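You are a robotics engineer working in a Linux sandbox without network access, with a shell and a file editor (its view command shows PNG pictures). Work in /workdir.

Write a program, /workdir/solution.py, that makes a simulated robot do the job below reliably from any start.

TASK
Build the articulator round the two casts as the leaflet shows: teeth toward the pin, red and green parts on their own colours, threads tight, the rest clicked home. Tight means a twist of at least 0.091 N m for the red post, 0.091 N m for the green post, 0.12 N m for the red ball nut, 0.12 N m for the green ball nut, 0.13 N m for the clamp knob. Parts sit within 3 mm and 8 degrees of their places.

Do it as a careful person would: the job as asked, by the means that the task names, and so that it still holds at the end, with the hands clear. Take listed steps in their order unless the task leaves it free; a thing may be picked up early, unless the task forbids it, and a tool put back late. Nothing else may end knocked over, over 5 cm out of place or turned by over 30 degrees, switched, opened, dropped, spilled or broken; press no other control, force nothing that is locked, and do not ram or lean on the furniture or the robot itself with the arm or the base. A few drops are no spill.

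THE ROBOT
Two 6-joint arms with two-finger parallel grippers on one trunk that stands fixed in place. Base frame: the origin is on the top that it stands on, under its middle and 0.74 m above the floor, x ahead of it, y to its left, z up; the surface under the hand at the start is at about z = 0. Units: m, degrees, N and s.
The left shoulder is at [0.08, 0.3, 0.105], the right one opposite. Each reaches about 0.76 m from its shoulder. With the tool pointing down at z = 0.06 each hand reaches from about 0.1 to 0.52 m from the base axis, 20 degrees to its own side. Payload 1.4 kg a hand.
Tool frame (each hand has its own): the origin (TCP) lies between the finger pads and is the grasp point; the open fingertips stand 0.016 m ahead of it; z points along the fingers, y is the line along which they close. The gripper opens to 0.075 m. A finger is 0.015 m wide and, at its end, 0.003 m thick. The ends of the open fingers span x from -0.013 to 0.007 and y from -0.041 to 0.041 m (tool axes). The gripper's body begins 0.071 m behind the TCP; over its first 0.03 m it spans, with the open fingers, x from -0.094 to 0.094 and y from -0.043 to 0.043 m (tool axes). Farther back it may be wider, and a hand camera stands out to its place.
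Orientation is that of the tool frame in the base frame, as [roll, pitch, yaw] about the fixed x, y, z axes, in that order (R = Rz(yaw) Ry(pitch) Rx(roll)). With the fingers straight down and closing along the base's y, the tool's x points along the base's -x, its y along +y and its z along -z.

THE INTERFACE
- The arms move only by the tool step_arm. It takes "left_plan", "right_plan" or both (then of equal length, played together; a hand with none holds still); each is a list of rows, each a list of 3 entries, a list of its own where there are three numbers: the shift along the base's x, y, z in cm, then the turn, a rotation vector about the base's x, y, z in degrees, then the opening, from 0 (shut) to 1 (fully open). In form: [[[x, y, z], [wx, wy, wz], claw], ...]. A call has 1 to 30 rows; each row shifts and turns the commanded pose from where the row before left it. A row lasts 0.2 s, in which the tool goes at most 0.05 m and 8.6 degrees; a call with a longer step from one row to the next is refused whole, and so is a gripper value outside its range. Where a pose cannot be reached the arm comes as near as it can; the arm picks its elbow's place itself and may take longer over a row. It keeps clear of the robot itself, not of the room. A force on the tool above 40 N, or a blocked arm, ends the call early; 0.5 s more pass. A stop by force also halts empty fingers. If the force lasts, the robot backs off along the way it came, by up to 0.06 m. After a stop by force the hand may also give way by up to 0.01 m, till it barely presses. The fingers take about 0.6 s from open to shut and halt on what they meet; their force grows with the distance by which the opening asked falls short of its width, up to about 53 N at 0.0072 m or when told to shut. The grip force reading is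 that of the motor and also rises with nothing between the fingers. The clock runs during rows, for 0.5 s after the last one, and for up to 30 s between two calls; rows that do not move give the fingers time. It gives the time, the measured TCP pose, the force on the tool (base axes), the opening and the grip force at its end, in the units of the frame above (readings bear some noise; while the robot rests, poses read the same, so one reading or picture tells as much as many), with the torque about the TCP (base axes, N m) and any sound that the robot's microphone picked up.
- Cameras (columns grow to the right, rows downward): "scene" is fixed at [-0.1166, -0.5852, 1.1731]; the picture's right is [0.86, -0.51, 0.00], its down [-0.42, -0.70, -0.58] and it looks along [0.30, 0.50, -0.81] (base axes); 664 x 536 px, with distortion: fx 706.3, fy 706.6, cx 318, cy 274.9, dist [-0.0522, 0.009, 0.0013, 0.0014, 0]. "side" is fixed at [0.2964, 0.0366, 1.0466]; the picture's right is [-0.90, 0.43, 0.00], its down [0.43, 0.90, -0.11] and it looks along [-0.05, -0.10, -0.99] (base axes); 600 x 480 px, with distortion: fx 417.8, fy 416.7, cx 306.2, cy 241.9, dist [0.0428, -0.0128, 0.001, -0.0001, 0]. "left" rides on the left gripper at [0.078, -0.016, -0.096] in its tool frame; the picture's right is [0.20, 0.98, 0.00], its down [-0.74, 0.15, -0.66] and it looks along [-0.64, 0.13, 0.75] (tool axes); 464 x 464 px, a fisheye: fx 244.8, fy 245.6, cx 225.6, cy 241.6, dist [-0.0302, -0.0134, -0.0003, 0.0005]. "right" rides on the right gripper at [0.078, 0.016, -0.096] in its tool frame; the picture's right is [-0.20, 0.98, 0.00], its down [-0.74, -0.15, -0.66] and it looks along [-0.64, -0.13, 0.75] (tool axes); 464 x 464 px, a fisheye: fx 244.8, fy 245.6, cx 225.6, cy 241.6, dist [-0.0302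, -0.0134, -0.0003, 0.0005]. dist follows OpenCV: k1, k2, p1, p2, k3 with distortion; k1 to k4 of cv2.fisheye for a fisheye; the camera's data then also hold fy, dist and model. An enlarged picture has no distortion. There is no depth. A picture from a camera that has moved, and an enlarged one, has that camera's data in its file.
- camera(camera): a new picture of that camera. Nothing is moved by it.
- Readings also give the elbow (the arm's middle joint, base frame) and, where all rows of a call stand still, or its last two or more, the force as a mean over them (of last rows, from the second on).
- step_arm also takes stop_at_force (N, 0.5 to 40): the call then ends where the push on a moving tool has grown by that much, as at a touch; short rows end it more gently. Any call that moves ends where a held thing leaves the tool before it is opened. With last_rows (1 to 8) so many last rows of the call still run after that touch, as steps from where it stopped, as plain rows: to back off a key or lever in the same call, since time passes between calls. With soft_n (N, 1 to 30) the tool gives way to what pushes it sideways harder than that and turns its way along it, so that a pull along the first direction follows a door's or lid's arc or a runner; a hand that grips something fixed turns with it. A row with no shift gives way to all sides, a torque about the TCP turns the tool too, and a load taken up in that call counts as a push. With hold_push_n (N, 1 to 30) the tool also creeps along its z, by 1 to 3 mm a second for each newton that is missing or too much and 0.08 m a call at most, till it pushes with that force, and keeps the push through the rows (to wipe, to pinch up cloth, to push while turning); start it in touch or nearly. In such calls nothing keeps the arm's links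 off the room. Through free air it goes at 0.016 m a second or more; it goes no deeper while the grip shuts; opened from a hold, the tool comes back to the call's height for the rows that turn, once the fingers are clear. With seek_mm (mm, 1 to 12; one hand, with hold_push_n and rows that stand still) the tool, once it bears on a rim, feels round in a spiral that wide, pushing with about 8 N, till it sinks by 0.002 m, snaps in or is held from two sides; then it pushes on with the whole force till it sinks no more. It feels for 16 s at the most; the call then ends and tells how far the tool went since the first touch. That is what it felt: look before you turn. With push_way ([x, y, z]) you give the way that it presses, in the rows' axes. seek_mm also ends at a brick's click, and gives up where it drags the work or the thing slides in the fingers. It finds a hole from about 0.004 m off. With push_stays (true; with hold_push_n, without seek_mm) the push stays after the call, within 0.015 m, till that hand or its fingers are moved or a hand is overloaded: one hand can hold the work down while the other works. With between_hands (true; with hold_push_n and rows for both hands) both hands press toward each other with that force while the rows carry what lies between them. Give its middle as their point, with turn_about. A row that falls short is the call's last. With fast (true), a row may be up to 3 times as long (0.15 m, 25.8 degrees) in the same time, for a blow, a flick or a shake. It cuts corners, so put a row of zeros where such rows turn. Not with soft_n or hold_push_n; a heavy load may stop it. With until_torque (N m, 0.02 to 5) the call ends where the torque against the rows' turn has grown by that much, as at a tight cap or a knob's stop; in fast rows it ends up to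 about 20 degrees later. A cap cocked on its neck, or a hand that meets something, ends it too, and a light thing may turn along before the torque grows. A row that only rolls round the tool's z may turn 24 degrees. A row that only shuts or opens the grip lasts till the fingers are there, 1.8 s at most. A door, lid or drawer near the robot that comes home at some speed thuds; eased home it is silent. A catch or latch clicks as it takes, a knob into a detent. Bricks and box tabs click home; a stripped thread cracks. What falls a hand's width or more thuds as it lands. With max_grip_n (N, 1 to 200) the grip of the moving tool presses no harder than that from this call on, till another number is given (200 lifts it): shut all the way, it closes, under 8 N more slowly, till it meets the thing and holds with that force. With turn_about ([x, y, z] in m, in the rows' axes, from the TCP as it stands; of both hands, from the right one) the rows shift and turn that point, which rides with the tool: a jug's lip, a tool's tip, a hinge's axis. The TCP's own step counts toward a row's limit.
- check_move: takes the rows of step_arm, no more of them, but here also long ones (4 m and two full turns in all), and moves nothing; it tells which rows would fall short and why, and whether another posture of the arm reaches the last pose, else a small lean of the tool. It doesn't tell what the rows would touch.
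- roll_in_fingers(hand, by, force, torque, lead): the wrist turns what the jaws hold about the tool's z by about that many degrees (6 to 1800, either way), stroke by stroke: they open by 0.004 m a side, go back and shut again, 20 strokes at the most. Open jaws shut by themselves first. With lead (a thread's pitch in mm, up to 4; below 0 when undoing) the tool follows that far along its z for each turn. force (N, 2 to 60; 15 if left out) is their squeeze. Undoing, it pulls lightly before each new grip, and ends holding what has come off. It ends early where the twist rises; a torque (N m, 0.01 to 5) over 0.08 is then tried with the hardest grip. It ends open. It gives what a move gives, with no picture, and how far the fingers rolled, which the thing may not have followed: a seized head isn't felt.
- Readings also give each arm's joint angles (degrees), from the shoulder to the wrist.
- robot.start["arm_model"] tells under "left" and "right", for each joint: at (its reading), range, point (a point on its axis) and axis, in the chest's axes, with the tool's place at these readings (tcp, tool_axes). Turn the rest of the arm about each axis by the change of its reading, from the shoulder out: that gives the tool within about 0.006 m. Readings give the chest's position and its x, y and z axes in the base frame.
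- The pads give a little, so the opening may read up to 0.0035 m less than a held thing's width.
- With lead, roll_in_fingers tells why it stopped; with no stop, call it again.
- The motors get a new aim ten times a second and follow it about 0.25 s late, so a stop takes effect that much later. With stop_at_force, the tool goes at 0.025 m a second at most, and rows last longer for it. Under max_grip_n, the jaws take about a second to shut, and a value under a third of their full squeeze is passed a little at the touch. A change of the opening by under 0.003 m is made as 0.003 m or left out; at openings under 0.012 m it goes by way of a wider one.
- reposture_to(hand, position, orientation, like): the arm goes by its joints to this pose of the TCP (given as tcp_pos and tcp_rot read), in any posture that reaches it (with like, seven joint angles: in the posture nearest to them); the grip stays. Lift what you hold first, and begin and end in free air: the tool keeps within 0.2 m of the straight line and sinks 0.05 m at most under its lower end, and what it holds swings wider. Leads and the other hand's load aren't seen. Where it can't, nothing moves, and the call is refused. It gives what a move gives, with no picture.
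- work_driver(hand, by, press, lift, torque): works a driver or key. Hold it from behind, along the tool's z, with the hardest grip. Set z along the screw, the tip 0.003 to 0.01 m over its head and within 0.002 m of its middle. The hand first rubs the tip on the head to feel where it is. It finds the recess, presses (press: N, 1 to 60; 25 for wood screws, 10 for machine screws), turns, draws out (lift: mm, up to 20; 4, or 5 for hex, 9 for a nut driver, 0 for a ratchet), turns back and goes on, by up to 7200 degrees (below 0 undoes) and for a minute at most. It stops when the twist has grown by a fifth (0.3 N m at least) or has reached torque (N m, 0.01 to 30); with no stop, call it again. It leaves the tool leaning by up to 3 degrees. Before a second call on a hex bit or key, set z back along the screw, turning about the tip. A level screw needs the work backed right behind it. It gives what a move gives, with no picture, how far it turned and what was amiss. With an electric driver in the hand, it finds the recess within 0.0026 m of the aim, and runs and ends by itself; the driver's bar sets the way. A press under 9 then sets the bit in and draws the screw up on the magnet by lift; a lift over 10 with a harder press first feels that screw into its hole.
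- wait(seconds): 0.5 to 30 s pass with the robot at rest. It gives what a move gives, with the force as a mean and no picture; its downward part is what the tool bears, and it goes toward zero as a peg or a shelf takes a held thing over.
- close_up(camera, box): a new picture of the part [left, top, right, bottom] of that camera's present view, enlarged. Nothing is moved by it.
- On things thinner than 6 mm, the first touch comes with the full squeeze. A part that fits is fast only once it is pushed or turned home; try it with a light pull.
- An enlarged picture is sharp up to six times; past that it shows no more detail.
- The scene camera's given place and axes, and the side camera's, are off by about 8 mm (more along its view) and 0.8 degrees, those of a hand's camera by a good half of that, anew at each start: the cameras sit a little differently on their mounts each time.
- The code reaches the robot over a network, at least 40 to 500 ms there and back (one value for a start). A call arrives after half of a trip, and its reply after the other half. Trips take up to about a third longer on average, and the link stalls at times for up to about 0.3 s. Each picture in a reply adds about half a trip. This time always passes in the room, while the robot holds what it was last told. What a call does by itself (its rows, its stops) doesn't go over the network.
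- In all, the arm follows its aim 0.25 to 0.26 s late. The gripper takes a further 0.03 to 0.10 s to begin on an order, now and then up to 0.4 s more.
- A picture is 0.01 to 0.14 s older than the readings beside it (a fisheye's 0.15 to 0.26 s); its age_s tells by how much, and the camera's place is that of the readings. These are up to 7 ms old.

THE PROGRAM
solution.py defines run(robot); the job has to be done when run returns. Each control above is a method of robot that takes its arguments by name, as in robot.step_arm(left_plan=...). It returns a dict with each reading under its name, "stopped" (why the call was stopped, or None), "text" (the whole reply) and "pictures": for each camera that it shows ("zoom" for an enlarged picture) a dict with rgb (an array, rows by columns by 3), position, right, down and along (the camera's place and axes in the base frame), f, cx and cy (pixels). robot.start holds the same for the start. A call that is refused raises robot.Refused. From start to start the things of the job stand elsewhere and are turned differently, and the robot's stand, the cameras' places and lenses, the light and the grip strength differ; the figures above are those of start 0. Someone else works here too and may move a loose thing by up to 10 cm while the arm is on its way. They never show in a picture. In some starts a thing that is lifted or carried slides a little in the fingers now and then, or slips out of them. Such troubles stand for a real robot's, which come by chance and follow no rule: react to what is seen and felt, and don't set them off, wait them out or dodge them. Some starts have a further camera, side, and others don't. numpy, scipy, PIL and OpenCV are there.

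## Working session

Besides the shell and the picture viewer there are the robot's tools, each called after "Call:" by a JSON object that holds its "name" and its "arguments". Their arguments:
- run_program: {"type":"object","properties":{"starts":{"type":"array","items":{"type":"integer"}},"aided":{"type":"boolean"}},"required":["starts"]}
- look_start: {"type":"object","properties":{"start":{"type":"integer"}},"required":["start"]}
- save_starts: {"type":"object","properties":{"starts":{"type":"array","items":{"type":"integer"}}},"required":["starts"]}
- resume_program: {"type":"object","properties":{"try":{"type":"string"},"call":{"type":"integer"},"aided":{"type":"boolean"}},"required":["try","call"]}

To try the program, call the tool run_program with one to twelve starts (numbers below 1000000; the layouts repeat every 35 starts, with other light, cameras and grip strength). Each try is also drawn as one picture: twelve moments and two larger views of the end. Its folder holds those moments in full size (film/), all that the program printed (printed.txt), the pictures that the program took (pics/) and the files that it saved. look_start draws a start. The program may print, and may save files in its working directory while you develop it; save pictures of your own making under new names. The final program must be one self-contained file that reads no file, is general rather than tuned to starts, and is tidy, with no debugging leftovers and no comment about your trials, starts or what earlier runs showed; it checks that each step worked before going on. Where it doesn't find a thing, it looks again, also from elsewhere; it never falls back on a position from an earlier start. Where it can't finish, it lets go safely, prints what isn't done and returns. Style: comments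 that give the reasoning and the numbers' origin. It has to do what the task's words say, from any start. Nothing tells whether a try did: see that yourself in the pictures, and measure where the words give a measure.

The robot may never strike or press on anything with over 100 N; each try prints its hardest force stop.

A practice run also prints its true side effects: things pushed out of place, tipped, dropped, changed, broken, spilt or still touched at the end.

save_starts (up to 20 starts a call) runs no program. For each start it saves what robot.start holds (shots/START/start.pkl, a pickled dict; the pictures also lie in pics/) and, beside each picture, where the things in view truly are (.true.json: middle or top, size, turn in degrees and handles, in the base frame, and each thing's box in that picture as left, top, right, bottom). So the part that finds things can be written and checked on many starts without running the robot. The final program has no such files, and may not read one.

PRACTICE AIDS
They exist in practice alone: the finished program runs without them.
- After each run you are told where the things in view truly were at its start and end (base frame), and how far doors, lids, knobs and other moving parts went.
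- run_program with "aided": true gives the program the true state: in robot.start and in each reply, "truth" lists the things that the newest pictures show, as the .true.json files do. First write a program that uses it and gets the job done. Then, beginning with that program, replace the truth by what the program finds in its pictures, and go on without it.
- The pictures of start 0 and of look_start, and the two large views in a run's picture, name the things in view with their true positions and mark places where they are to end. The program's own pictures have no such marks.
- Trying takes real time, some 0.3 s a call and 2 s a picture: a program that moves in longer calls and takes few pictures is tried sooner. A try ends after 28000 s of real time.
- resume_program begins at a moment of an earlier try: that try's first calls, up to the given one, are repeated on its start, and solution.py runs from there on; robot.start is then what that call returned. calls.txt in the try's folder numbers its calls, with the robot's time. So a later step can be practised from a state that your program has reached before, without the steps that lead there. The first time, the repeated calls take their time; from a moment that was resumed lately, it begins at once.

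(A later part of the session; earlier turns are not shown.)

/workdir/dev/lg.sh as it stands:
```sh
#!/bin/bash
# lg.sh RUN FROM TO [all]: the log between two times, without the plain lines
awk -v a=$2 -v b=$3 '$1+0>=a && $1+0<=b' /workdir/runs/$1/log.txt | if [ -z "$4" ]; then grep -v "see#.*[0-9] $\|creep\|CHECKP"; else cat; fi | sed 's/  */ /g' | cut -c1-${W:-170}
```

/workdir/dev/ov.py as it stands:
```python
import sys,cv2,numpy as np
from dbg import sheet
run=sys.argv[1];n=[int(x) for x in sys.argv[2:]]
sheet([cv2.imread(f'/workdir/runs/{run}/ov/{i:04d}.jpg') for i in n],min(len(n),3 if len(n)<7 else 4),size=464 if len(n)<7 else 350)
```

```bash
cd /workdir; W=175 dev/lg.sh 030_start0 2300 3900 | grep -v "see_seat\|close_in\|travel\|sink\|firm=0" | head -150
```

```text
2305.8 grasp = p[82.6 110.2 18.5] F[-1.1 2.8 1.0] Mz-0.01 w58.3
2307.8 mate lower cast
2327.2 witnesses = ['right', 'left'] eye [11.8 -297.0 51.7] q[ 39 -14 138 11 -47 -62]
2372.7 TRUE lower cast rel [0.5 0.4 41.0] yaw 0 tilt 0 z [24.0 57.0] frame [292.0 144.0] -107.0
2372.7 leave = h 2.0
2372.7 ===== upper cast
2372.7 plan upper cast left final=True tilt 0>0 take[0.0 -0.0 18.0] q[-75 41 69 70 0 -67]>[-41 3 109 68 0 62] 0.2s
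2377.3 pick upper cast
2379.7 >> left hand out of reach, approached as far as the arm can: row 5 (row 5: the arm would meet the robot's body; short by 0.005 m and 0.0 degrees)
2379.7 follow = p[124.3 -134.6 46.0] F[0.7 -2.1 6.3] Mz-0.02 w64.3
2379.7 SETBACK upper cast, attempt 1: the arm was stopped
2379.7 clear_hands 
2386.2 >> left hand out of reach, approached as far as the arm can: row 3 (row 3: the arm would meet the other arm; short by 0.006 m and 0.0 degrees)
2387.2 follow = p[117.1 -104.7 63.4] F[-0.5 -1.0 1.1] Mz-0.01 w64.3
2395.0 plan upper cast left final=True tilt 0>0 take[0.0 -0.0 18.0] q[-76 41 69 70 0 -67]>[-41 3 109 68 0 62] 0.2s
2401.9 pick upper cast
2421.5 grasp = p[125.5 -115.5 34.7] F[-1.4 5.3 0.1] Mz0.01 w53.0
2423.5 mate upper cast
2439.3 witnesses = ['right', 'left'] eye [-57.6 -265.5 93.8] q[ 23 3 135 -24 -62 54]
2459.6 TRUE upper cast rel [0.7 -0.6 77.0] yaw 2 tilt 2 z [56.0 99.0] frame [292.0 144.0] -107.0
2471.8 press = click False p[283.3 157.4 89.8] F[0.1 -1.4 1.2] Mz0.00 w53.0
2482.7 TRUE upper cast rel [0.7 -0.6 77.0] yaw 3 tilt 0 z [56.0 98.0] frame [292.0 144.0] -107.0
2482.7 leave = h -0.8
2482.7 push_home upper cast
2495.3 grasp = p[287.2 159.2 88.8] F[-1.0 -0.3 -0.5] Mz-0.01 w59.0
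2495.3 TRUE upper cast rel [0.7 -0.6 77.0] yaw 2 tilt 0 z [56.0 98.0] frame [292.0 144.0] -107.0
2506.0 press = click False p[287.6 158.9 89.0] F[0.5 -1.5 0.5] Mz-0.01 w59.0
2519.8 witnesses = ['right', 'left'] eye [-26.3 -198.1 33.8] q[ 69 4 124 16 -14 -66]
2519.8 see#492 le upper cast 0.29 su0.7 d[0.1 1.4 -0.2] 0.2 REJ
2519.8 see#496 le upper cast 0.28 su0.9 d[0.2 2.3 -0.2] 0.1 REJ
2519.8 SETBACK upper cast, attempt 2: the upper cast does not sit on its pegs
2519.8 clear_hands 
2539.6 plan upper cast left final=True tilt 2>0 take[-0.0 5.0 18.0] q[-29 10 103 68 2 -13]>[-29 9 102 69 0 -17] 0.2s
2544.6 pick upper cast
2552.1 grasp = p[288.5 156.7 86.5] F[-0.6 0.5 -0.1] Mz-0.01 w58.5
2554.2 mate upper cast
2568.3 witnesses = ['right', 'left'] eye [-150.4 -149.8 36.2] q[ 51 12 143 -37 -31 72]
2597.3 TRUE upper cast rel [1.0 -1.5 78.0] yaw 1 tilt 4 z [55.0 102.0] frame [292.0 144.0] -107.0
2609.6 press = click False p[286.3 156.0 89.0] F[-1.2 2.8 -1.3] Mz0.00 w58.5
2623.1 TRUE upper cast rel [0.7 -0.6 77.0] yaw 1 tilt 0 z [56.0 98.0] frame [292.0 144.0] -107.0
2623.1 leave = h -1.2
2623.1 push_home upper cast
2640.7 grasp = p[285.7 157.2 87.1] F[-0.4 0.1 0.8] Mz-0.04 w58.5
2640.7 TRUE upper cast rel [0.7 -0.6 77.0] yaw 1 tilt 0 z [56.0 98.0] frame [292.0 144.0] -107.0
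2651.7 press = click False p[286.2 156.5 87.1] F[0.4 -0.1 0.2] Mz0.03 w58.5
2665.2 witnesses = ['right', 'left'] eye [-26.4 -197.9 37.2] q[ 68 4 124 16 -15 -66]
2665.2 see#547 le upper cast 0.32 su0.7 d[-0.0 0.9 -0.2] 0.2 REJ
2676.1 TRUE upper cast rel [0.7 -0.6 77.0] yaw 1 tilt 0 z [56.0 98.0] frame [292.0 144.0] -107.0
2676.1 leave = h -1.2
2676.1 ===== orange plate
2676.1 plan orange plate left final=True tilt 0>0 take[-0.0 -0.0 1.6] q[-64 39 76 65 0 39]>[-30 7 100 73 0 -17] 0.1s
2681.8 pick orange plate
2695.5 grasp = p[258.0 -46.6 18.2] F[-1.0 4.0 1.1] Mz0.01 w57.0
2697.6 mate orange plate
2714.7 witnesses = ['right', 'left'] eye [-150.1 -148.4 3.2] q[ 51 12 143 -37 -31 72]
2722.2 TRUE orange plate rel [1.8 2.9 108.0] yaw 0 tilt 2 z [92.0 124.0] frame [292.0 144.0] -107.0
2734.7 press = click False p[286.5 156.0 110.7] F[0.6 -0.5 1.4] Mz0.02 w57.0
2746.2 TRUE orange plate rel [1.4 0.7 108.0] yaw 0 tilt 0 z [93.0 123.0] frame [292.0 144.0] -107.0
2746.2 leave = h 1.6
2746.2 push_home orange plate
2761.0 grasp = p[282.8 158.6 107.6] F[2.4 -0.5 0.6] Mz-0.01 w58.0
2761.0 TRUE orange plate rel [1.4 0.7 108.0] yaw 0 tilt 0 z [93.0 123.0] frame [292.0 144.0] -107.0
2771.9 press = click False p[282.8 158.2 107.6] F[-0.7 0.4 0.6] Mz0.07 w58.0
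2785.6 witnesses = ['right', 'left'] eye [3.9 -216.1 100.8] q[ 71 -12 140 -5 8 -101]
2796.9 TRUE orange plate rel [1.1 1.6 108.0] yaw 0 tilt 0 z [93.0 123.0] frame [292.0 144.0] -107.0
2796.9 leave = h 1.2
2796.9 ===== upper frame
2796.9 plan upper frame left final=True tilt 15>15 take[-0.0 15.4 5.1] q[ 8 12 115 38 1 3]>[-32 -3 108 62 -5 -18] 0.0s
2801.8 pick upper frame
2808.9 grasp = p[377.8 344.3 21.1] F[-3.2 0.4 0.3] Mz0.02 w39.5
2810.9 mate upper frame
2829.0 witnesses = ['right', 'left'] eye [-42.2 -243.0 40.5] q[ 80 -18 153 -24 19 -88]
2864.6 TRUE upper frame rel [1.0 -1.5 114.0] yaw 0 tilt 3 z [100.0 128.0] frame [292.0 144.0] -107.0
2876.9 press = click False p[293.7 154.7 121.1] F[-1.8 1.3 -2.2] Mz0.02 w39.5
2890.8 TRUE upper frame rel [0.1 -1.8 111.0] yaw 0 tilt 0 z [100.0 121.0] frame [292.0 144.0] -107.0
2890.8 leave = h 0.8
2890.8 push_home upper frame
2904.8 grasp = p[292.0 155.2 120.6] F[-1.6 1.2 -0.5] Mz0.01 w39.5
2904.8 TRUE upper frame rel [1.3 -2.5 111.0] yaw 0 tilt 0 z [100.0 121.0] frame [292.0 144.0] -107.0
2915.6 press = click False p[292.1 155.1 120.5] F[-2.3 1.6 -0.6] Mz0.00 w39.5
2929.5 witnesses = ['right', 'left'] eye [17.7 -171.3 19.7] q[ 60 -1 123 12 -34 -79]
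2941.2 TRUE upper frame rel [1.3 -2.5 111.0] yaw 0 tilt 0 z [100.0 121.0] frame [292.0 144.0] -107.0
2941.2 leave = h 0.8
2941.2 ===== guide pin
2941.2 plan guide pin right final=True tilt 38>38 take[2.4 0.9 92.6] q[ 26 -4 116 30 4 5]>[73 24 79 40 5 7] 0.7s
2953.3 pick guide pin
2963.2 grasp = p[386.8 -147.2 115.2] F[1.2 0.2 0.5] Mz-0.02 w12.3
2965.2 mate guide pin
2982.5 witnesses = ['left', 'right'] eye [56.4 226.4 -40.0] q[ 15 -19 138 48 45 104]
2982.5 see#641 le guide pin - su0.0 d[0.0 0.0 0.0] 0.0 REJ
2986.7 see#645 le guide pin - su0.0 d[0.0 0.0 0.0] 0.0 REJ
2991.8 see#649 le guide pin - su0.0 d[0.0 0.0 0.0] 0.0 REJ
2997.2 see#653 le guide pin - su0.0 d[0.0 0.0 0.0] 0.0 REJ
3001.3 see#657 le guide pin - su0.0 d[0.0 0.0 0.0] 0.0 REJ
3005.3 see#661 le guide pin - su0.0 d[0.0 0.0 0.0] 0.0 REJ
3009.2 see#665 le guide pin - su0.0 d[0.0 0.0 0.0] 0.0 REJ
3012.3 see#669 le guide pin - su0.0 d[0.0 0.0 0.0] 0.0 REJ
3020.0 see#673 le guide pin - su0.0 d[0.0 0.0 0.0] 0.0 REJ
3027.6 see#677 le guide pin - su0.0 d[0.0 0.0 0.0] 0.0 REJ
3035.2 see#681 le guide pin - su0.0 d[0.0 0.0 0.0] 0.0 REJ
3042.8 see#685 le guide pin - su0.0 d[0.0 0.0 0.0] 0.0 REJ
3046.4 see#689 le guide pin - su0.2 d[-0.3 0.4 -0.6] 0.7 REJ
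3082.8 TRUE guide pin rel [1.4 -64.2 78.0] yaw 63 tilt 2 z [26.0 129.0] frame [292.0 144.0] -107.0
3082.8 leave = h 1.1
3082.8 push_home guide pin
3110.1 grasp = p[216.3 173.6 130.5] F[1.4 -1.1 1.6] Mz-0.01 w12.5
3110.1 TRUE guide pin rel [2.6 -64.9 77.0] yaw 62 tilt 1 z [26.0 129.0] frame [292.0 144.0] -107.0
3121.0 press = click False p[216.8 173.7 130.7] F[-2.8 -0.6 0.7] Mz0.01 w12.5
3135.0 witnesses = ['right', 'left'] eye [63.4 -196.9 105.0] q[ 75 8 135 -4 17 -103]
3147.1 TRUE guide pin rel [2.3 -63.9 78.0] yaw 62 tilt 1 z [26.0 129.0] frame [292.0 144.0] -107.0
3147.1 leave = h 1.3
3147.1 ===== clamp knob
3147.1 plan clamp knob left final=True tilt 0>0 take[0.0 -0.0 1.1] q[-51 27 96 57 0 -15]>[-32 7 96 77 0 0] 1.2s
3153.6 pick clamp knob
3171.8 grasp = p[261.1 35.3 20.2] F[0.1 1.1 0.4] Mz0.02 w25.0
3173.9 mate clamp knob
3192.3 witnesses = ['right', 'left'] eye [-225.9 -69.5 7.3] q[ 95 1 122 -15 65 26]
3201.7 see#739 le clamp knob 0.12 su0.4 d[-0.6 -0.1 -0.1] 0.4 REJ
3207.1 see#743 le clamp knob 0.13 su0.5 d[-0.2 0.1 -0.1] 0.8 REJ
3211.3 see#747 le clamp knob 0.10 su0.3 d[0.8 0.3 -0.0] 0.0 REJ
3216.7 see#751 le clamp knob 0.11 su0.5 d[1.4 0.5 -0.0] 0.5 REJ
3221.0 see#755 le clamp knob 0.11 su0.1 d[0.3 0.1 -0.0] 0.1 REJ
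3268.8 TRUE clamp knob rel [1.7 -0.3 127.0] yaw -163 tilt 0 z [119.0 134.0] frame [292.0 144.0] -107.0
3268.8 leave = h 6.2
3268.8 tighten clamp knob
3299.3 stroke = 40>39 deg firm=1 twist 0.09
3467.1 stroke = 40>39 deg firm=1 twist 0.19
3490.9 stroke = 40>39 deg firm=1 twist 0.27
3512.4 stroke = 40>39 deg firm=1 twist 0.24
3519.4 tighten = True
3531.8 witnesses = ['right', 'left'] eye [-234.0 16.3 104.5] q[ 85 20 132 -66 34 100]
3531.8 see#801 ri clamp knob 0.27 su1.0 d[0.5 -0.2 1.6] 0.1 REJ
3542.6 TRUE clamp knob rel [-0.8 1.0 123.0] yaw 173 tilt 0 z [115.0 130.0] frame [292.0 143.0] -107.0
3542.6 leave = h 1.4
3542.6 ===== support pin
3542.6 plan support pin left final=True tilt 29>60 take[-0.0 1.3 21.2] q[-41 45 68 39 -9 -17]>[-64 19 109 79 -56 59] 0.7s
3549.1 pick support pin
3569.2 grasp = p[471.3 -37.5 20.7] F[-1.6 0.8 -0.6] Mz-0.01 w10.5
3571.3 mate support pin
3591.7 witnesses = ['right', 'left'] eye [203.7 -179.4 60.4] q[ 30 37 54 57 -59 -100]
3629.8 leave = h 1.7
3629.8 push_home support pin
3652.9 grasp = p[331.4 148.9 140.7] F[2.0 -2.5 1.9] Mz0.02 w10.7
3659.5 >> heard: snap
3662.1 press = click True p[331.5 148.7 139.5] F[1.0 -2.6 1.0] Mz0.04 w10.7
3665.4 leave = h 0.0
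3665.4 ===== joint cap
3665.4 plan joint cap left final=True tilt 0>0 take[0.0 -0.0 1.3] q[-69 19 107 54 0 -19]>[-12 6 96 77 0 -99] 1.1s
3672.4 pick joint cap
3689.0 grasp = p[153.3 15.2 18.8] F[-0.5 -1.2 0.8] Mz0.02 w21.0
```

View /workdir/runs/030_start0/film.png

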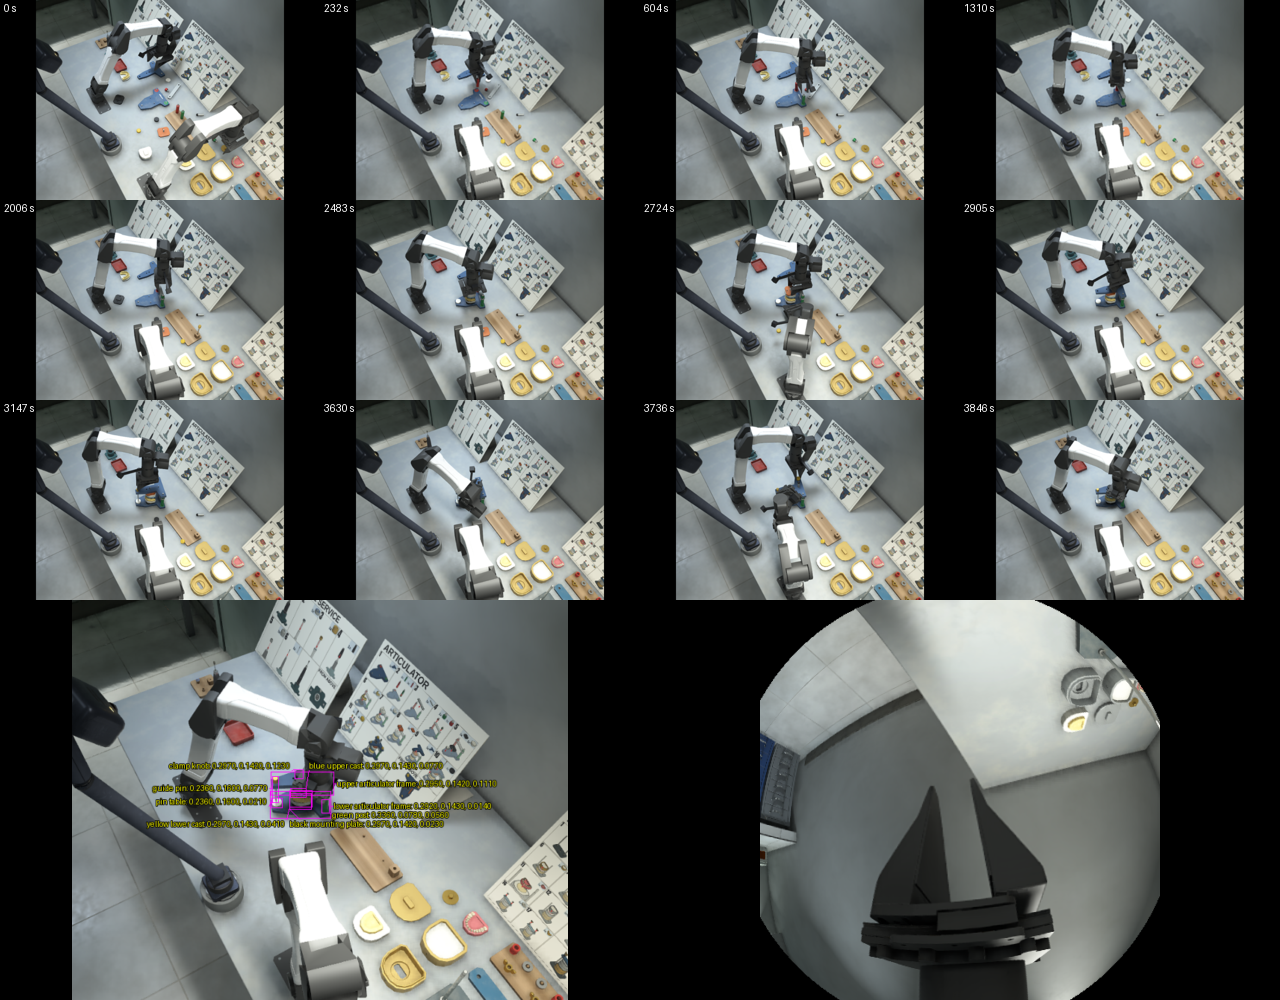

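```bash
cd /workdir; W=165 dev/lg.sh 030_start0 3689 3900 | grep -v "see_seat\|close_in\|travel\|sink\|firm=0" | head -40; echo; grep -h "stroke\|tighten\|=====" runs/030_start0/log.txt | sed 's/stroke = //; s/ deg firm=/ f/; s/twist //' | awk '{ $1=""; printf "%s;", $0} END {print ""}' | sed 's/=====/\n/g' | cut -c1-900; ls runs/030_start0
```

```text
3689.0 grasp = p[153.3 15.2 18.8] F[-0.5 -1.2 0.8] Mz0.02 w21.0
3691.0 mate joint cap
3708.8 witnesses = ['right', 'left'] eye [-230.5 -121.2 41.0] q[ 71 -10 140 -33 25 49]
3733.7 TRUE joint cap rel [278.8 99.0 11.0] yaw -47 tilt 46 z [-3.0 25.0] frame [292.0 143.0] -107.0
3733.7 TRUE joint cap rel [-51.0 55.7 120.0] yaw 38 tilt 2 z [114.0 126.0] frame [292.0 143.0] -107.0
3740.8 >> heard: snap
3743.5 press = click True p[350.0 197.1 132.2] F[0.4 -0.5 0.7] Mz0.04 w20.8
3753.0 TRUE joint cap rel [278.8 99.0 11.0] yaw -47 tilt 46 z [-3.0 25.0] frame [292.0 143.0] -107.0
3753.0 TRUE joint cap rel [-51.3 56.7 119.0] yaw 38 tilt 0 z [114.0 125.0] frame [292.0 143.0] -107.0
3753.0 leave = h 0.5
3753.0 ===== joint cap
3753.0 plan joint cap left final=True tilt 34>7 take[-0.1 0.2 2.9] q[-66 44 68 55 -32 -85]>[-49 11 93 76 -7 96] 1.0s
3759.7 pick joint cap
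3780.7 grasp = p[308.4 -135.4 22.5] F[1.2 -2.6 1.1] Mz0.00 w21.0
3782.8 mate joint cap
3799.9 witnesses = ['right', 'left'] eye [-208.9 -161.4 135.3] q[ 42 -22 141 21 -44 90]
3825.2 see#912 ri joint cap 0.15 su0.7 d[0.9 0.5 1.7] 0.1 REJ
3825.2 TRUE joint cap rel [49.0 57.0 120.0] yaw 151 tilt 2 z [114.0 126.0] frame [292.0 143.0] -107.0
3825.2 TRUE joint cap rel [-51.3 56.7 119.0] yaw 38 tilt 0 z [114.0 125.0] frame [292.0 143.0] -107.0
3833.4 >> heard: snap
3836.2 press = click True p[326.9 93.0 134.0] F[3.6 -4.5 2.8] Mz-0.05 w21.0
3844.9 TRUE joint cap rel [49.0 57.0 119.0] yaw 151 tilt 0 z [114.0 125.0] frame [292.0 143.0] -107.0
3844.9 TRUE joint cap rel [-51.0 55.7 119.0] yaw 38 tilt 0 z [114.0 125.0] frame [292.0 143.0] -107.0
3844.9 leave = h 0.5
3844.9 END cpu 252

 
 red post; tighten red post; 40>40 f1 0.07; 200>200 f0 0.10; 200>200 f0 0.10; 200>200 f0 0.05; 200>200 f0 0.09; 200>200 f0 0.08; 200>200 f0 0.09; 182>181 f0 0.11; 40>38 f1 0.43; 40>39 f1 0.45; tighten = True; 
 green post; tighten green post; 40>39 f1 0.08; 200>199 f0 0.10; 200>200 f0 0.07; 200>199 f0 0.07; 200>199 f0 0.07; 200>199 f0 0.08; 200>199 f0 0.09; 185>185 f0 0.12; 40>38 f1 0.41; 40>38 f1 0.55; tighten = True; 
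 cross bar; 
 red ball nut; tighten red ball nut; 40>40 f1 0.11; 200>200 f0 0.11; 200>199 f0 0.07; 200>200 f0 0.09; 200>199 f0 0.10; 200>199 f0 0.09; 200>200 f0 0.08; 200>200 f0 0.08; 200>200 f0 0.06; 200>199 f0 0.08; 200>200 f0 0.11; 105>104 f0 0.12; 40>39 f1 0.19; 40>38 f1 0.33; 40>37 f1 0.45; tighten = True; 
 green ball nut; tighten green ball nut; 40>40 f1 0.08; 200>200 f0 0.14; 200>200 f0 0.09; 200>200 f0 0.10; 200>200 f0 0.11; 200>200 f0 0.09; 200>199 f0 0.12; 200>200 f0 0.13; 200>199 f0 0.14; 200>200 f0 0.09; 200>199 f0 0.10; tighten green ball nut; 40>38 f1 0.15; 40>39 f1 0.11; 40>39 f1 0.12; 40>37 f1 0.28; 40>36 f1 0.48; 40>36 f1 0.49; tighten = True; 
 black plate; 
 pin table; 
 lower cast; 
 upper cast; 
 orange plate; 
 upper frame; 
 guide pin; 
 clamp knob; tighten clamp knob; 40>39 f1 0.09; 200>199 f0 0.10; 200>199 f0 0.09; 200>199 f0 0.10; 200>199 f0 0.09; 200>199 f0 0.12; 200>199 f0 0.22; 184>184 f0 0.12; 40>39 f1 0.19; 40>39 f1 0.27; 40>39 f1 0.24; tighten = True; 
 support pin; 
 joint cap; 
 joint cap;
calls.txt
ck_01.pkl
ck_02.pkl
ck_03.pkl
ck_04.pkl
ck_05.pkl
ck_06.pkl
ck_07.pkl
ck_08.pkl
ck_09.pkl
ck_10.pkl
ck_11.pkl
ck_12.pkl
ck_13.pkl
ck_14.pkl
ck_15.pkl
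ck_16.pkl
film
film.png
log.txt
obs.pkl
ov
pics
printed.txt
sends.pkl
solution.py
```

```bash
cd /workdir; grep -h ">>" runs/030_*/log.txt | sed 's/^ *[0-9.]* *//' | sed 's/[0-9.]\+/N/g' | sort | uniq -c | sort -rn | cut -c1-260; echo; W=170 dev/lg.sh 030_start3 170 560 | head -70
```

```text
      7 >> heard: snap
      3 >> right hand out of reach, approached as far as the arm can: row N (row N: the arm would meet the other arm; short by N m and N degrees)
      3 >> left hand out of reach, approached as far as the arm can: row N (row N: the arm would meet the robot's body; short by N m and N degrees)
      3 >> left hand out of reach, approached as far as the arm can: row N (row N: the arm would meet the other arm; short by N m and N degrees)
      1 >> the left forearm leant on something, up to N N
      1 >> stopped in row N (right hand): the arm was blocked; the commanded pose is now the measured one
      1 >> stopped in row N (left hand): the force on the tool passed its limit at N N (the readings are from after the stop) (hand on the robot's body); the commanded pose is now the measured one

 173.8 admit right cross bar 0.78 at [486.3 -293.3 4.0]
 177.7 admit right lower frame 0.61 at [303.8 -266.6 12.2]
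 204.1 SURVEY off [2.8 3.9 -1.2] rack 0.73; lower frame 0.59; upper frame 0.78; cross bar 0.73; lower cast 0.52; upper cast 0.72; orange plate 0.59; black plate 0.61; gui
 204.1 ===== red post
 204.1 plan red post right final=True tilt 0>0 take[-0.0 0.0 33.0] q[ -6 21 95 64 0 -92]>[ 7 9 109 62 0 97] 1.1s
 214.0 travel = right p[416.7 -379.1 115.8] F[-8.8 0.2 -3.5] Mz-0.09 w26.4
 214.0 pick red post
 224.6 close_in = J2 0.69 rest [-0.1 0.1 -0.0] tilt 0.2 p[416.6 -381.5 63.0] F[0.5 -0.2 -0.3] Mz0.02 w26.4
 229.6 grasp = p[416.2 -382.0 58.3] F[2.1 -0.7 1.1] Mz-0.01 w14.4
 231.6 mate red post
 238.4 travel = right p[362.3 -217.9 96.1] F[6.3 -0.6 0.7] Mz0.10 w14.4
 251.7 witnesses = ['left', 'right'] eye [-268.5 46.3 46.1] q[-78 21 120 -37 -20 -48]
 251.7 see_seat = [2 2] h 20.8 off [-1.6 -1.4] sd [0.2 0.2 0.3] tilt 0.6
 254.7 see_seat = [2 2] h 14.4 off [-0.1 -1.1] sd [0.1 0.2 0.2] tilt 0.3
 260.4 see_seat = [2 2] h 14.8 off [1.0 0.7] sd [0.1 0.2 0.2] tilt 0.5
 263.7 see_seat = [2 2] h 14.8 off [1.2 0.4] sd [0.1 0.2 0.2] tilt 0.4
 263.7 close_in = J2 0.74 rest [-0.2 -0.3 -0.1] tilt 0.2 p[361.9 -216.2 77.3] F[-0.8 0.4 -0.8] Mz-0.01 w14.4
 267.2 sink = p[362.3 -216.5 67.0] F[-2.2 -0.5 3.1] Mz-0.09 w14.4
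 267.2 see#25 le lower frame 0.33 su0.9 d[1.4 -0.3 0.2] 0.8 REJ
 267.2 see_seat = [2 1] h 4.4 off [0.5 0.7] sd [0.2 0.5 0.7] tilt 1.2
 274.7 see_seat = [2 2] h 4.7 off [0.2 0.3] sd [0.1 0.2 0.3] tilt 0.4
 284.5 TRUE red post rel [-50.0 56.0 60.0] yaw -176 tilt 0 z [20.0 99.0] frame [300.0 -270.0] -90.0
 284.5 leave = h 4.7
 284.5 tighten red post
 294.2 travel = right p[360.1 -213.5 125.6] F[1.2 -0.5 2.9] Mz-0.10 w30.6
 297.3 close_in = J2 0.76 rest [0.9 0.0 0.1] tilt 0.2 p[361.3 -214.4 70.7] F[-0.2 -0.4 3.0] Mz-0.05 w30.6
 313.0 stroke = 40>40 deg firm=1 twist 0.10
 332.2 stroke = 200>199 deg firm=0 twist 0.07
 349.4 stroke = 200>199 deg firm=0 twist 0.11
 370.2 stroke = 200>199 deg firm=0 twist 0.08
 387.6 stroke = 200>199 deg firm=0 twist 0.05
 408.3 stroke = 200>199 deg firm=0 twist 0.10
 427.8 stroke = 200>199 deg firm=0 twist 0.09
 444.8 stroke = 185>184 deg firm=0 twist 0.08
 462.7 stroke = 40>37 deg firm=1 twist 0.51
 479.1 stroke = 40>38 deg firm=1 twist 0.41
 486.6 tighten = True
 499.0 see#45 le lower frame 0.17 su1.1 d[-6.4 -3.7 1.6] 2.9 REJ
 499.0 see#46 le lower frame 0.17 su0.5 d[-5.4 -4.2 1.9] 1.3 REJ
 499.0 witnesses = ['left', 'right'] eye [-125.9 227.3 134.5] q[-81 20 108 33 -30 66]
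 499.0 see#47 le lower frame 0.19 su0.7 d[-8.4 0.2 2.6] 3.5 REJ
 499.0 see#49 ri lower frame 0.31 su3.7 d[-8.0 9.3 0.1] 10.3 REJ
 499.0 see_seat = [2 0] h -0.3 off [-0.0 -0.1] sd [1.4 1.5 1.3] tilt 0.6
 499.0 see#51 le lower frame 0.18 su1.3 d[-3.1 2.9 -0.4] 3.8 REJ
 499.0 see#53 ri lower frame 0.33 su4.2 d[-8.9 11.2 0.1] 11.1 REJ
 499.0 see_seat = [2 0] h -0.3 off [-0.1 -0.2] sd [1.9 2.0 1.4] tilt 0.6
 499.0 SETBACK red post, attempt 1: the red post does not sit on its pegs
 499.0 clear_hands 
 522.4 plan red post right final=True tilt 1>0 take[0.0 -0.0 33.0] q[ 8 8 111 62 0 107]>[ 24 9 109 62 0 -98] 1.1s
 527.6 travel = right p[359.9 -213.1 117.0] F[0.8 -0.3 3.1] Mz0.11 w26.4
 527.6 pick red post
 535.4 close_in = J2 0.54 rest [-0.3 -0.4 -0.1] tilt 0.4 p[362.3 -213.9 65.5] F[0.0 0.5 -0.3] Mz0.02 w26.4
 539.2 grasp = p[361.7 -213.9 63.0] F[1.1 -0.2 0.3] Mz-0.03 w14.7
 541.4 mate red post
 550.1 travel = right p[346.9 -222.3 87.7] F[-6.2 -2.6 -12.2] Mz-0.03 w14.4
 550.1 see#60 ri lower frame 0.01 su1.1 d[0.3 5.5 0.1] 2.9 REJ
 550.1 see#61 ri lower frame 0.02 su0.8 d[9.9 5.9 2.7] 2.7 REJ
 550.1 SETBACK red post, attempt 2: the articulator is not where it was
 550.1 clear_hands 
 553.5 set_down red post
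 557.0 travel = right p[136.7 -12.6 73.1] F[5.3 5.7 -5.1] Mz0.09 w14.4
```

```bash
cd /workdir; echo S20; W=200 dev/lg.sh 030_start20 365 430 | grep -v see_seat | head -24; echo S0; W=200 dev/lg.sh 030_start0 950 1000 | grep -v see_seat| head -20; echo S13;  W=200 dev/lg.sh 030_start13 800 832 | grep -v see_seat| head; W=200 dev/lg.sh 030_start13 1130 1210 | grep -v see_seat| head -20; echo S8; W=200 dev/lg.sh 030_start8 440 465 | head
```

```text
S20
 370.8 TRUE pin table rel [-0.7 -64.7 21.0] yaw -13 tilt 0 z [16.0 26.0] frame [218.0 -23.0] -98.0
 370.8 leave = h 0.0
 370.8 ===== lower cast
 370.8 plan lower cast right final=True tilt 7>8 take[-0.5 -0.0 1.6] q[102 47 62 67 -6 -62]>[ 61 14 107 51 -2 -18] 0.2s
 379.3 >> the left forearm leant on something, up to 9 N
 379.3 travel = right p[-18.4 151.2 59.4] F[2.9 -12.7 -3.1] Mz-0.10 w63.8
 379.3 pick lower cast
 387.1 close_in = J2 0.29 rest [-0.3 0.5 -0.0] tilt 0.7 p[-18.1 154.0 20.1] F[-0.7 0.3 -0.3] Mz-0.03 w63.8
 393.4 grasp = p[-18.1 154.1 20.2] F[1.0 -6.3 0.5] Mz0.01 w52.8
 395.2 mate lower cast
 399.4 >> right hand out of reach, approached as far as the arm can: row 5 (row 5: the arm would meet the other arm; short by 0.012 m and 1.0 degrees)
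 399.4 follow = p[68.2 89.3 75.3] F[-1.6 9.0 1.7] Mz-0.11 w52.8
 399.4 SETBACK lower cast, attempt 1: the arm was stopped
 399.4 clear_hands 
 404.0 >> left hand out of reach, approached as far as the arm can: row 4 (row 4: the arm would meet the other arm; short by 0.003 m and 0.0 degrees)
 404.8 follow = p[42.3 499.3 261.7] F[0.0 0.4 -0.2] Mz-0.03 w60.1
 404.8 SETBACK lower cast, attempt 2: the arm was stopped
 404.8 clear_hands 
 409.6 set_down lower cast
 410.6 >> right hand out of reach, approached as far as the arm can: row 1 (row 1: the arm would meet the other arm; short by 0.01 m and 4.0 degrees)
 411.3 follow = p[68.6 94.8 68.1] F[0.1 -0.2 -1.0] Mz0.01 w52.8
 411.3 SETBACK lower cast, attempt 3: the arm was stopped
 411.3 clear_hands 
 416.1 mate lower cast
S0
 951.5 grasp = p[398.2 177.9 18.2] F[2.3 0.1 0.3] Mz-0.06 w16.8
 953.5 set_down red ball nut
 959.6 travel = left p[200.9 63.9 52.5] F[0.9 0.8 3.3] Mz0.03 w16.8
 964.1 sink = p[201.9 62.5 20.2] F[-2.0 4.4 6.6] Mz-0.01 w16.8
 968.4 plan red ball nut left final=True tilt 46>45 take[0.2 3.8 2.7] q[-77 -2 136 32 -44 -71]>[ 9 23 103 76 41 -59] 0.9s
 976.5 travel = left p[202.2 60.8 56.1] F[-0.1 -1.0 3.9] Mz-0.12 w27.8
 976.5 pick red ball nut
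 978.3 >> left hand out of reach, approached as far as the arm can: row 3 (row 3: the arm would meet the robot's body; short by 0.008 m and 0.0 degrees)
 979.4 follow = p[201.4 61.1 42.9] F[-0.6 -1.2 -0.1] Mz0.02 w27.8
 979.4 SETBACK red ball nut, attempt 1: the arm was stopped
 979.4 clear_hands 
 987.2 plan red ball nut left final=True tilt 45>45 take[0.1 2.9 3.6] q[-78 -2 137 33 -44 -72]>[ 10 19 108 71 42 -65] 0.9s
 993.7 travel = left p[196.6 60.2 52.3] F[0.8 0.4 4.2] Mz-0.10 w27.8
 993.7 pick red ball nut
 995.6 >> left hand out of reach, approached as far as the arm can: row 3 (row 3: the arm would meet the robot's body; short by 0.007 m and 0.0 degrees)
 996.6 follow = p[197.9 60.4 42.7] F[-0.1 -0.3 0.7] Mz-0.01 w27.8
 996.6 SETBACK red ball nut, attempt 2: the arm was stopped
 996.6 clear_hands 
S13
 800.6 close_in = J2 0.95 rest [0.3 -0.4 -0.0] tilt 0.4 p[380.3 264.1 118.7] F[1.9 -0.5 -0.1] Mz0.03 w19.0
 803.9 sink = p[380.7 263.8 104.4] F[-0.6 -0.5 1.9] Mz0.04 w19.0
 820.5 TRUE cross bar rel [-1.2 55.1 82.0] yaw -180 tilt 0 z [78.0 86.0] frame [331.0 238.0] -94.0
 820.5 leave = h 0.2
 820.5 ===== red ball nut
 820.5 plan red ball nut left final=True tilt 45>45 take[-0.0 2.9 3.6] q[-68 -40 160 40 -41 -61]>[ 27 19 108 67 43 -71] 0.9s
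 826.6 travel = left p[190.6 191.2 55.2] F[3.7 0.4 5.9] Mz-0.34 w27.0
 826.6 pick red ball nut
 829.1 >> stopped in row 6 (left hand): the force on the tool passed its limit at 40 N (the readings are from after the stop) (hand on the robot's body); the commanded pose is now the measured one
 829.1 follow = p[190.3 185.7 50.8] F[1.8 3.3 3.1] Mz-0.30 w27.0
1140.3 stroke = 40>39 deg firm=1 twist 0.14
1155.8 stroke = 40>38 deg firm=1 twist 0.33
1171.8 stroke = 40>37 deg firm=1 twist 0.35
1174.3 tighten = True
1186.1 witnesses = ['right', 'left'] eye [-150.7 -145.6 23.4] q[70 25 94 -8 32 9]
1195.0 TRUE red ball nut rel [-50.4 55.6 98.0] yaw 156 tilt 0 z [86.0 111.0] frame [331.0 238.0] -94.0
1195.0 leave = h -0.1
1195.0 ===== green ball nut
1195.0 plan green ball nut NONE 0.0s
1195.0 SETBACK green ball nut, attempt 1: no hand can take the green ball nut
1195.0 clear_hands 
1201.5 plan green ball nut NONE 0.0s
1201.5 SETBACK green ball nut, attempt 2: no hand can take the green ball nut
1201.5 clear_hands 
1203.3 plan green ball nut NONE 0.0s
1203.3 SETBACK green ball nut, attempt 3: no hand can take the green ball nut
1203.3 clear_hands 
1205.1 plan green ball nut NONE 0.0s
1205.1 SETBACK green ball nut, attempt 4: no hand can take the green ball nut
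1205.1 FAIL Traceback (most recent call last):
S8
 443.7 TRUE lower cast rel [0.0 -1.0 41.0] yaw -1 tilt 0 z [24.0 57.0] frame [281.0 135.0] -90.0
 443.7 leave = h 0.3
 443.7 ===== upper cast
 443.7 plan upper cast left final=True tilt 7>7 take[1.1 0.0 21.7] q[-79 42 66 68 -6 -58]>[-41 2 109 64 5 48] 0.2s
 449.7 travel = left p[125.9 -135.6 71.2] F[1.7 0.8 3.4] Mz-0.11 w63.8
 449.7 pick upper cast
 454.5 close_in = J2 0.60 rest [0.3 -0.4 -0.0] tilt 0.2 p[126.8 -139.0 42.4] F[-0.1 -0.3 -0.6] Mz-0.03 w63.8
 459.7 grasp = p[127.1 -138.6 39.5] F[-0.5 1.8 -0.1] Mz-0.02 w52.9
 461.4 >> left hand out of reach, approached as far as the arm can: row 5 (row 5: the arm would meet the other arm; short by 0.003 m and 0.0 degrees)
 462.4 follow = p[126.6 -136.1 70.6] F[-0.8 6.7 -3.5] Mz0.01 w52.9
```

```bash
cd /workdir; echo S11; W=160 dev/lg.sh 030_start11 2020 2330 | head -90
```

```text
S11
2024.6 see_seat = [2 2] h 1.3 off [-0.8 -0.1] sd [0.1 0.1 0.1] tilt 1.9
2033.8 TRUE lower cast rel [0.4 -1.0 41.0] yaw 0 tilt 0 z [24.0 57.0] frame [310.0 -79.0] -84.0
2033.8 leave = h 1.3
2033.8 ===== upper cast
2033.8 plan upper cast right final=True tilt 0>0 take[0.0 5.0 18.0] q[ 7 -5 130 55 0 89]>[37 24 83 73 0 30] 0.2s
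2039.8 travel = right p[284.9 -231.6 69.9] F[0.1 1.6 2.9] Mz0.14 w69.6
2039.8 pick upper cast
2049.9 close_in = J2 1.67 rest [-0.2 0.5 0.1] tilt 1.7 p[285.8 -225.0 39.6] F[-0.8 2.5 0.3] Mz-0.07 w69.6
2054.4 grasp = p[284.0 -226.4 33.5] F[-0.8 2.0 0.2] Mz-0.08 w58.5
2056.4 mate upper cast
2061.1 travel = right p[316.4 -80.8 116.6] F[-1.7 -2.0 0.8] Mz0.00 w58.5
2076.8 witnesses = ['left', 'right'] eye [-117.1 211.3 14.6] q[-81 -3 145 -3 -37 47]
2076.8 see_seat = [2 2] h 15.0 off [-0.8 -1.8] sd [0.2 0.2 0.2] tilt 1.9
2080.6 see_seat = [2 2] h 6.2 off [-1.6 1.1] sd [0.2 0.2 0.2] tilt 0.7
2085.6 see_seat = [2 2] h 9.4 off [1.1 -1.0] sd [0.2 0.2 0.2] tilt 0.7
2090.5 see_seat = [2 2] h 9.4 off [0.8 1.5] sd [0.2 0.2 0.2] tilt 0.7
2094.2 see_seat = [2 2] h 9.9 off [-0.4 -0.5] sd [0.2 0.2 0.2] tilt 0.0
2097.8 see_seat = [2 2] h 9.8 off [-0.4 -0.2] sd [0.2 0.2 0.2] tilt 0.2
2097.8 close_in = J2 0.84 rest [0.9 0.5 -0.2] tilt 0.8 p[318.5 -74.8 100.2] F[1.1 0.8 -1.1] Mz0.02 w58.5
2101.4 sink = p[318.1 -74.6 87.8] F[-0.7 -0.5 3.7] Mz-0.01 w58.5
2101.4 see_seat = [2 2] h -1.4 off [-2.5 -1.1] sd [0.2 0.2 0.2] tilt 2.1
2101.4 TRUE upper cast rel [0.3 -2.0 78.0] yaw 1 tilt 3 z [55.0 100.0] frame [310.0 -79.0] -84.0
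2113.1 press = click False p[317.8 -75.0 88.3] F[3.6 2.1 0.6] Mz-0.03 w58.5
2116.3 see_seat = [2 2] h -1.4 off [-2.7 -1.1] sd [0.1 0.2 0.2] tilt 2.9
2116.3 see_seat = [2 2] h -1.5 off [-2.8 -1.0] sd [0.1 0.2 0.2] tilt 2.8
2116.3 SETBACK upper cast, attempt 1: the upper cast does not sit on its pegs
2116.3 clear_hands 
2136.2 plan upper cast right final=True tilt 5>7 take[0.0 6.6 18.1] q[39 20 88 68 4 32]>[39 18 90 66 3 31] 0.2s
2141.4 travel = right p[312.8 -72.4 126.2] F[-5.0 -6.1 -2.2] Mz0.06 w69.6
2141.4 pick upper cast
2143.9 see#421 ri upper cast 0.13 su1.1 d[1.6 -1.9 2.4] 0.6 REJ
2146.2 see#422 ri upper cast 0.12 su0.7 d[1.5 0.1 2.3] 0.6 REJ
2148.3 see#423 ri upper cast 0.10 su0.7 d[1.1 1.2 2.1] 0.5 REJ
2150.3 see#424 ri upper cast 0.08 su1.2 d[2.1 -1.4 1.5] 0.8 REJ
2152.4 see#425 ri upper cast 0.08 su0.9 d[1.3 -1.0 1.9] 0.6 REJ
2152.4 close_in = J2 0.73 rest [5.4 -8.8 -1.4] tilt 3.2 p[312.8 -66.3 93.4] F[-6.6 1.9 2.4] Mz-0.06 w69.9
2158.0 SETBACK upper cast, attempt 2: the upper cast is not in the fingers
2158.0 clear_hands 
2165.4 find upper cast
2170.8 travel = right p[263.9 -127.4 275.2] F[-2.1 -4.4 -8.1] Mz0.06 w69.6
2176.7 travel = right p[327.9 -134.0 278.2] F[-6.0 -3.2 -8.6] Mz0.14 w69.6
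2182.6 travel = right p[183.2 -131.9 265.1] F[5.3 0.2 5.9] Mz0.06 w69.6
2182.6 see#445 sc orange plate - su0.0 d[0.0 0.0 0.0] 0.0 REJ
2196.3 travel = left p[327.5 126.3 279.1] F[-3.9 3.1 -6.4] Mz0.03 w38.1
2208.7 travel = right p[323.4 -264.6 279.1] F[-4.2 -2.7 -6.5] Mz-0.04 w69.6
2214.0 travel = right p[262.1 -128.8 275.0] F[2.0 -1.3 3.3] Mz0.11 w69.6
2214.0 admit side upper cast 0.42 at [310.6 -77.4 21.1]
2224.6 travel = right p[328.1 -129.4 279.2] F[-5.0 -2.7 -6.2] Mz0.12 w69.6
2234.7 travel = right p[184.2 -129.4 263.3] F[3.6 0.9 5.2] Mz0.10 w69.6
2234.7 see#493 sc orange plate - su0.0 d[0.0 0.0 0.0] 0.0 REJ
2251.0 travel = left p[325.4 121.4 278.2] F[-4.6 4.1 -7.6] Mz0.06 w38.1
2265.7 travel = right p[324.0 -265.9 277.6] F[-4.1 -2.4 -7.1] Mz-0.07 w69.6
2280.9 travel = left p[185.3 128.1 265.3] F[-1.2 3.2 -5.4] Mz0.09 w38.1
2280.9 see#521 le joint cap - su0.1 d[-0.1 0.0 -0.0] 0.0 REJ
2280.9 admit left upper cast 0.51 at [239.1 40.2 21.0]
2280.9 plan upper cast NONE 0.3s
2280.9 plan clamp knob left final=False tilt 0>0 take[0.0 0.0 1.1] q[ -34 15 112 52 0 -100]>[ -27 10 119 51 0 -102] 0.7s
2289.0 travel = left p[307.6 80.2 53.4] F[-0.5 -1.2 4.1] Mz-0.08 w35.2
2289.0 pick clamp knob
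2297.6 close_in = J2 0.73 rest [-0.2 -0.1 -0.0] tilt 0.5 p[310.3 79.4 21.2] F[0.0 -0.1 -0.2] Mz0.00 w35.2
2304.9 grasp = p[309.8 80.0 18.2] F[0.5 -0.3 0.3] Mz-0.01 w24.4
2306.9 set_down clamp knob
2309.4 travel = left p[308.6 125.0 50.7] F[5.7 -3.3 0.6] Mz-0.12 w24.4
2313.8 sink = p[307.9 123.3 18.0] F[-2.7 1.1 1.9] Mz0.03 w24.8
2317.7 plan upper cast NONE 0.3s
2317.7 SETBACK upper cast, attempt 3: no hand can take the upper cast
2317.7 clear_hands 
2325.2 plan upper cast NONE 0.3s
2325.2 SETBACK upper cast, attempt 4: no hand can take the upper cast
2325.2 FAIL Traceback (most recent call last):
2325.2 END cpu 174
```

```bash
cd /workdir; grep "see#" runs/030_start11/log.txt | awk '$1>2100 && $1<2146' | cut -c1-90; cat dev/shapefit.py dev/ob.py; sed -n 1,28p dev/dbg.py
```

```text
2101.4   see#408 le lower frame 0.66 su3.0 d[-0.1 0.1 0.1] 0.2 
2101.4   see#409 le upper cast 0.70 su1.1 d[-0.6 -0.4 1.0] 1.2 
2101.4   see#410 ri lower frame 0.81 su2.1 d[-0.1 -0.0 -0.4] 0.2 
2101.4   see#411 ri upper cast 0.37 su0.9 d[-0.2 0.3 -0.2] 0.5 
2116.3   see#412 le lower frame 0.67 su3.1 d[0.3 -0.5 -0.1] 0.1 
2116.3   see#413 le upper cast 0.59 su0.3 d[-0.2 0.6 -0.1] 0.8 
2116.3   see#414 ri lower frame 0.77 su2.2 d[0.1 -1.4 -0.4] 0.1 
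2116.3   see#415 ri upper cast 0.39 su0.9 d[0.5 -0.6 0.2] 0.4 
2116.3   see#416 le lower frame 0.66 su3.1 d[-0.3 0.3 0.0] 0.1 
2116.3   see#417 le upper cast 0.57 su0.3 d[-0.8 1.1 -0.1] 0.2 
2116.3   see#418 ri lower frame 0.76 su2.2 d[0.1 -0.4 0.0] 0.1 
2116.3   see#419 ri upper cast 0.41 su0.8 d[0.9 -1.1 0.2] 0.3 
2141.4 see#420 ri upper cast 0.68 su0.4 d[1.0 1.7 -1.9] 2.2 
2143.9    see#421 ri upper cast 0.13 su1.1 d[1.6 -1.9 2.4] 0.6 REJ
from ds import *
from scipy.spatial import cKDTree
import inspect
def defaults(f): return {k:v.default for k,v in inspect.signature(f).parameters.items() if k not in('colour','g')}
def shapefit(build,p,sig,items,iters=6,verbose=True,reach=5):
    """items: dicts with view, make(p)->(belief, sought bodies with .kw, others)"""
    p=dict(p);p0=dict(p);names=list(sig)
    for it in range(iters):
        H=np.diag([sig[n]**-2. for n in names]);g=H@np.array([p0[n]-p[n] for n in names]);sc=[];cache={}
        def shapes(kw):
            key=tuple(kw.items())
            if key not in cache: cache[key]=build(**p,**kw),{n:[(d,build(**dict(p,**{n:p[n]+d}),**kw)) for d in(0.02,-0.02)] for n in names}
            return cache[key]
        for views,bel,sought,others in items:
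            for b in sought: b.shape=shapes(b.kw)[0]
            if it==0: fit(bel,views,sought,others)
            keep=core.catch;core.catch=lambda *a:[]
            pr=bel.propose;first=[1]
            def skip(ev):
                if first: first.pop()
                else: pr(ev)
            bel.propose=skip;r=fit(bel,views,sought,others,reach=reach);bel.propose=pr;core.catch=keep
            s=np.mean([x[0] for x in r.values()]);sc.append(s)
            if s<0.25: continue
            n0=len(bel.covariance);N=np.linalg.inv(bel.covariance);pa=-N@bel.step;Cc=np.zeros((len(names),n0))
            for v in views:
              for b in sought:
                sh,pert=shapes(b.kw);e=Edges(v,b,sought+others,2.5);e.measure(reach)
                if len(e.points)<10: continue
                w,miss,tr=e.misses(1.5 if it>1 else 2.5);T=b.T
                grad=np.stack([((v.project(w+1e-5*a)-v.project(w))*e.normals).sum(1)/1e-5 for a in np.eye(3)],1)
                A=np.c_[grad,np.cross(w,grad)]@(bel.twists(b)-bel.twists(v.camera))
                eye=(v.T[:3,3]-T[:3,3])@T[:3,:3];P=sh.outline(eye)[0];idx=cKDTree(P).query(e.points)[1];Bm=np.zeros((len(w),len(names)))
                for k,n in enumerate(names):
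                    for d,s2 in pert[n]:
                        P2=s2.outline(eye)[0]
                        if len(P2)==len(P) and abs(P2-P).max()<0.3*MM: Bm[:,k]=((apply(T,P2[idx])-w)*grad).sum(1)/d;break
                N+=(A.T*tr)@A;pa+=(A.T*tr)@miss;Cc+=(Bm.T*tr)@A;H+=(Bm.T*tr)@Bm;g+=(Bm.T*tr)@miss
            Ni=np.linalg.inv(N);H-=Cc@Ni@Cc.T;g-=Cc@Ni@pa
        d=np.linalg.solve(H,g)
        for n,x in zip(names,d): p[n]+=float(np.clip(x*1.3,-1,1))
    sd=np.sqrt(np.diag(np.linalg.inv(H)))
    if verbose: print(build.__name__,' '.join(f'{n}={p[n]:.2f}({s:.2f})' for n,s in zip(names,sd)),'| score',np.round(np.sort(sc),2)[[0,len(sc)//2,-1]],len(sc))
    return p
DS=pickle.load(open('/workdir/tmp/ds.pkl','rb'));SH={k:f() for k,f in B.items()}
def items_for(key,build,flat=True,poses=None):
    items=[]
    for d in DS:
        t=d['t']
        if key not in t['name']: continue
        kw={'colour':RED if 'red' in t['name'] else GREEN} if ('post' in key or 'nut' in key) else {}
        sh=build(**kw);bel=Belief();cam=Node(d['T']);bel.add(cam,[1]*6);bel.covariance[:]=d['cov']+np.diag([.0002]*3+[.05*DEG]*3)**2
        b=Body(sh,truepose(t,sh) if poses is None else poses(t,sh));b.kw=kw;bel.add(b,[.002,.002,.0001,.001,.001,.02] if flat else [.002]*3+[.1]*3)
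        items.append(([mkview(d['pic'],cam,d['neutral'])],bel,[b],[Body(SH[n],T) for n,T in d['others']]))
    return items
def show(items,n=8): return [overlay(v[0],s,o,scale=1) for v,b,s,o in items[::max(1,len(items)//n)][:n]]
import pickle,json,glob,numpy as np
def obs(run):
    run='/workdir/runs/'+run;f=open(run+'/obs.pkl','rb');o=[]
    calls=[int(l.split()[0]) for l in open(run+'/calls.txt') if 'close_up' in l]
    pics=sorted(glob.glob(run+'/pics/*_zoom.png'),key=lambda p:int(p.split('/')[-1].split('_')[0]))
    m=dict(zip(calls[::-1],pics[::-1]))
    while True:
        try:x=pickle.load(f)
        except EOFError: return o
        o.append(dict(zip('n call cam neutral T group before others focal centre blockers'.split(),x),pic=m.get(x[1])))
from core import *
import pickle,core
np.set_printoptions(precision=2,suppress=True,linewidth=200)
DQ={'left':np.array([-1.1,-0.3,1.2,-2.3,-0.8,4.0])*DEG,'right':np.array([-0.45,0.3,1.2,-0.1,1.1,2.7])*DEG}
def mkview(p,cam=None,neutral=None):
    return View(p['rgb'],p['f'],(p['cx'],p['cy']),cam or Node(picture_pose(p)),neutral_colour(p['rgb']) if neutral is None else neutral)
def overlay(view,sought,others=(),scale=2,text=None):
    im=cv2.resize(np.clip(255*(view.image.clip(0,255)/255)**0.8,0,255).astype(np.uint8)[...,::-1],None,fx=scale,fy=scale,interpolation=cv2.INTER_CUBIC)
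    bodies=list(sought)+[b for b in others if b not in sought]
    for b in sought:
        e=Edges(view,b,bodies,4.0);e.measure(3)
        if not len(e.points): continue
        tr=e.misses(2.0)[2]
        for p,t,pl in zip(e.pixels,tr,e.plain):
            c=(0,255,0) if t>0.4 else ((0,0,255) if pl else (0,200,255))
            cv2.circle(im,tuple(int(round(x*8)) for x in (p+0.5)*scale-0.5),8,c,-1,cv2.LINE_AA,3)
    if text: cv2.putText(im,text,(3,16),0,0.55,(0,0,0),3);cv2.putText(im,text,(3,16),0,0.55,(255,255,255),1)
    return im
def sheet(ims,cols,path='/workdir/tmp/m.png',size=None):
    if size: ims=[cv2.resize(i,None,fx=size/max(i.shape[:2]),fy=size/max(i.shape[:2]),interpolation=cv2.INTER_AREA) for i in ims]
    h=max(i.shape[0] for i in ims);w=max(i.shape[1] for i in ims)
    ims=[cv2.copyMakeBorder(i,0,h-i.shape[0],0,w-i.shape[1],0) for i in ims]
    while len(ims)%cols: ims.append(ims[0]*0)
    cv2.imwrite(path,np.vstack([np.hstack(ims[i:i+cols]) for i in range(0,len(ims),cols)]))
def nominal_mount(side):
    g=1 if side=='right' else -1
    u,_,v=np.linalg.svd(np.array([[-g*0.2029,0.9792,0],[-0.7385,-g*0.1531,-0.6567],[-0.643,-g*0.1332,0.7542]]).T)
    return pose([0.0783,g*0.0162,-0.0963],u@v)
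```

```bash
cd /workdir/dev; python3 ov.py 030_start11 409 413 415 420 421 425
```

```text
(no output)
```

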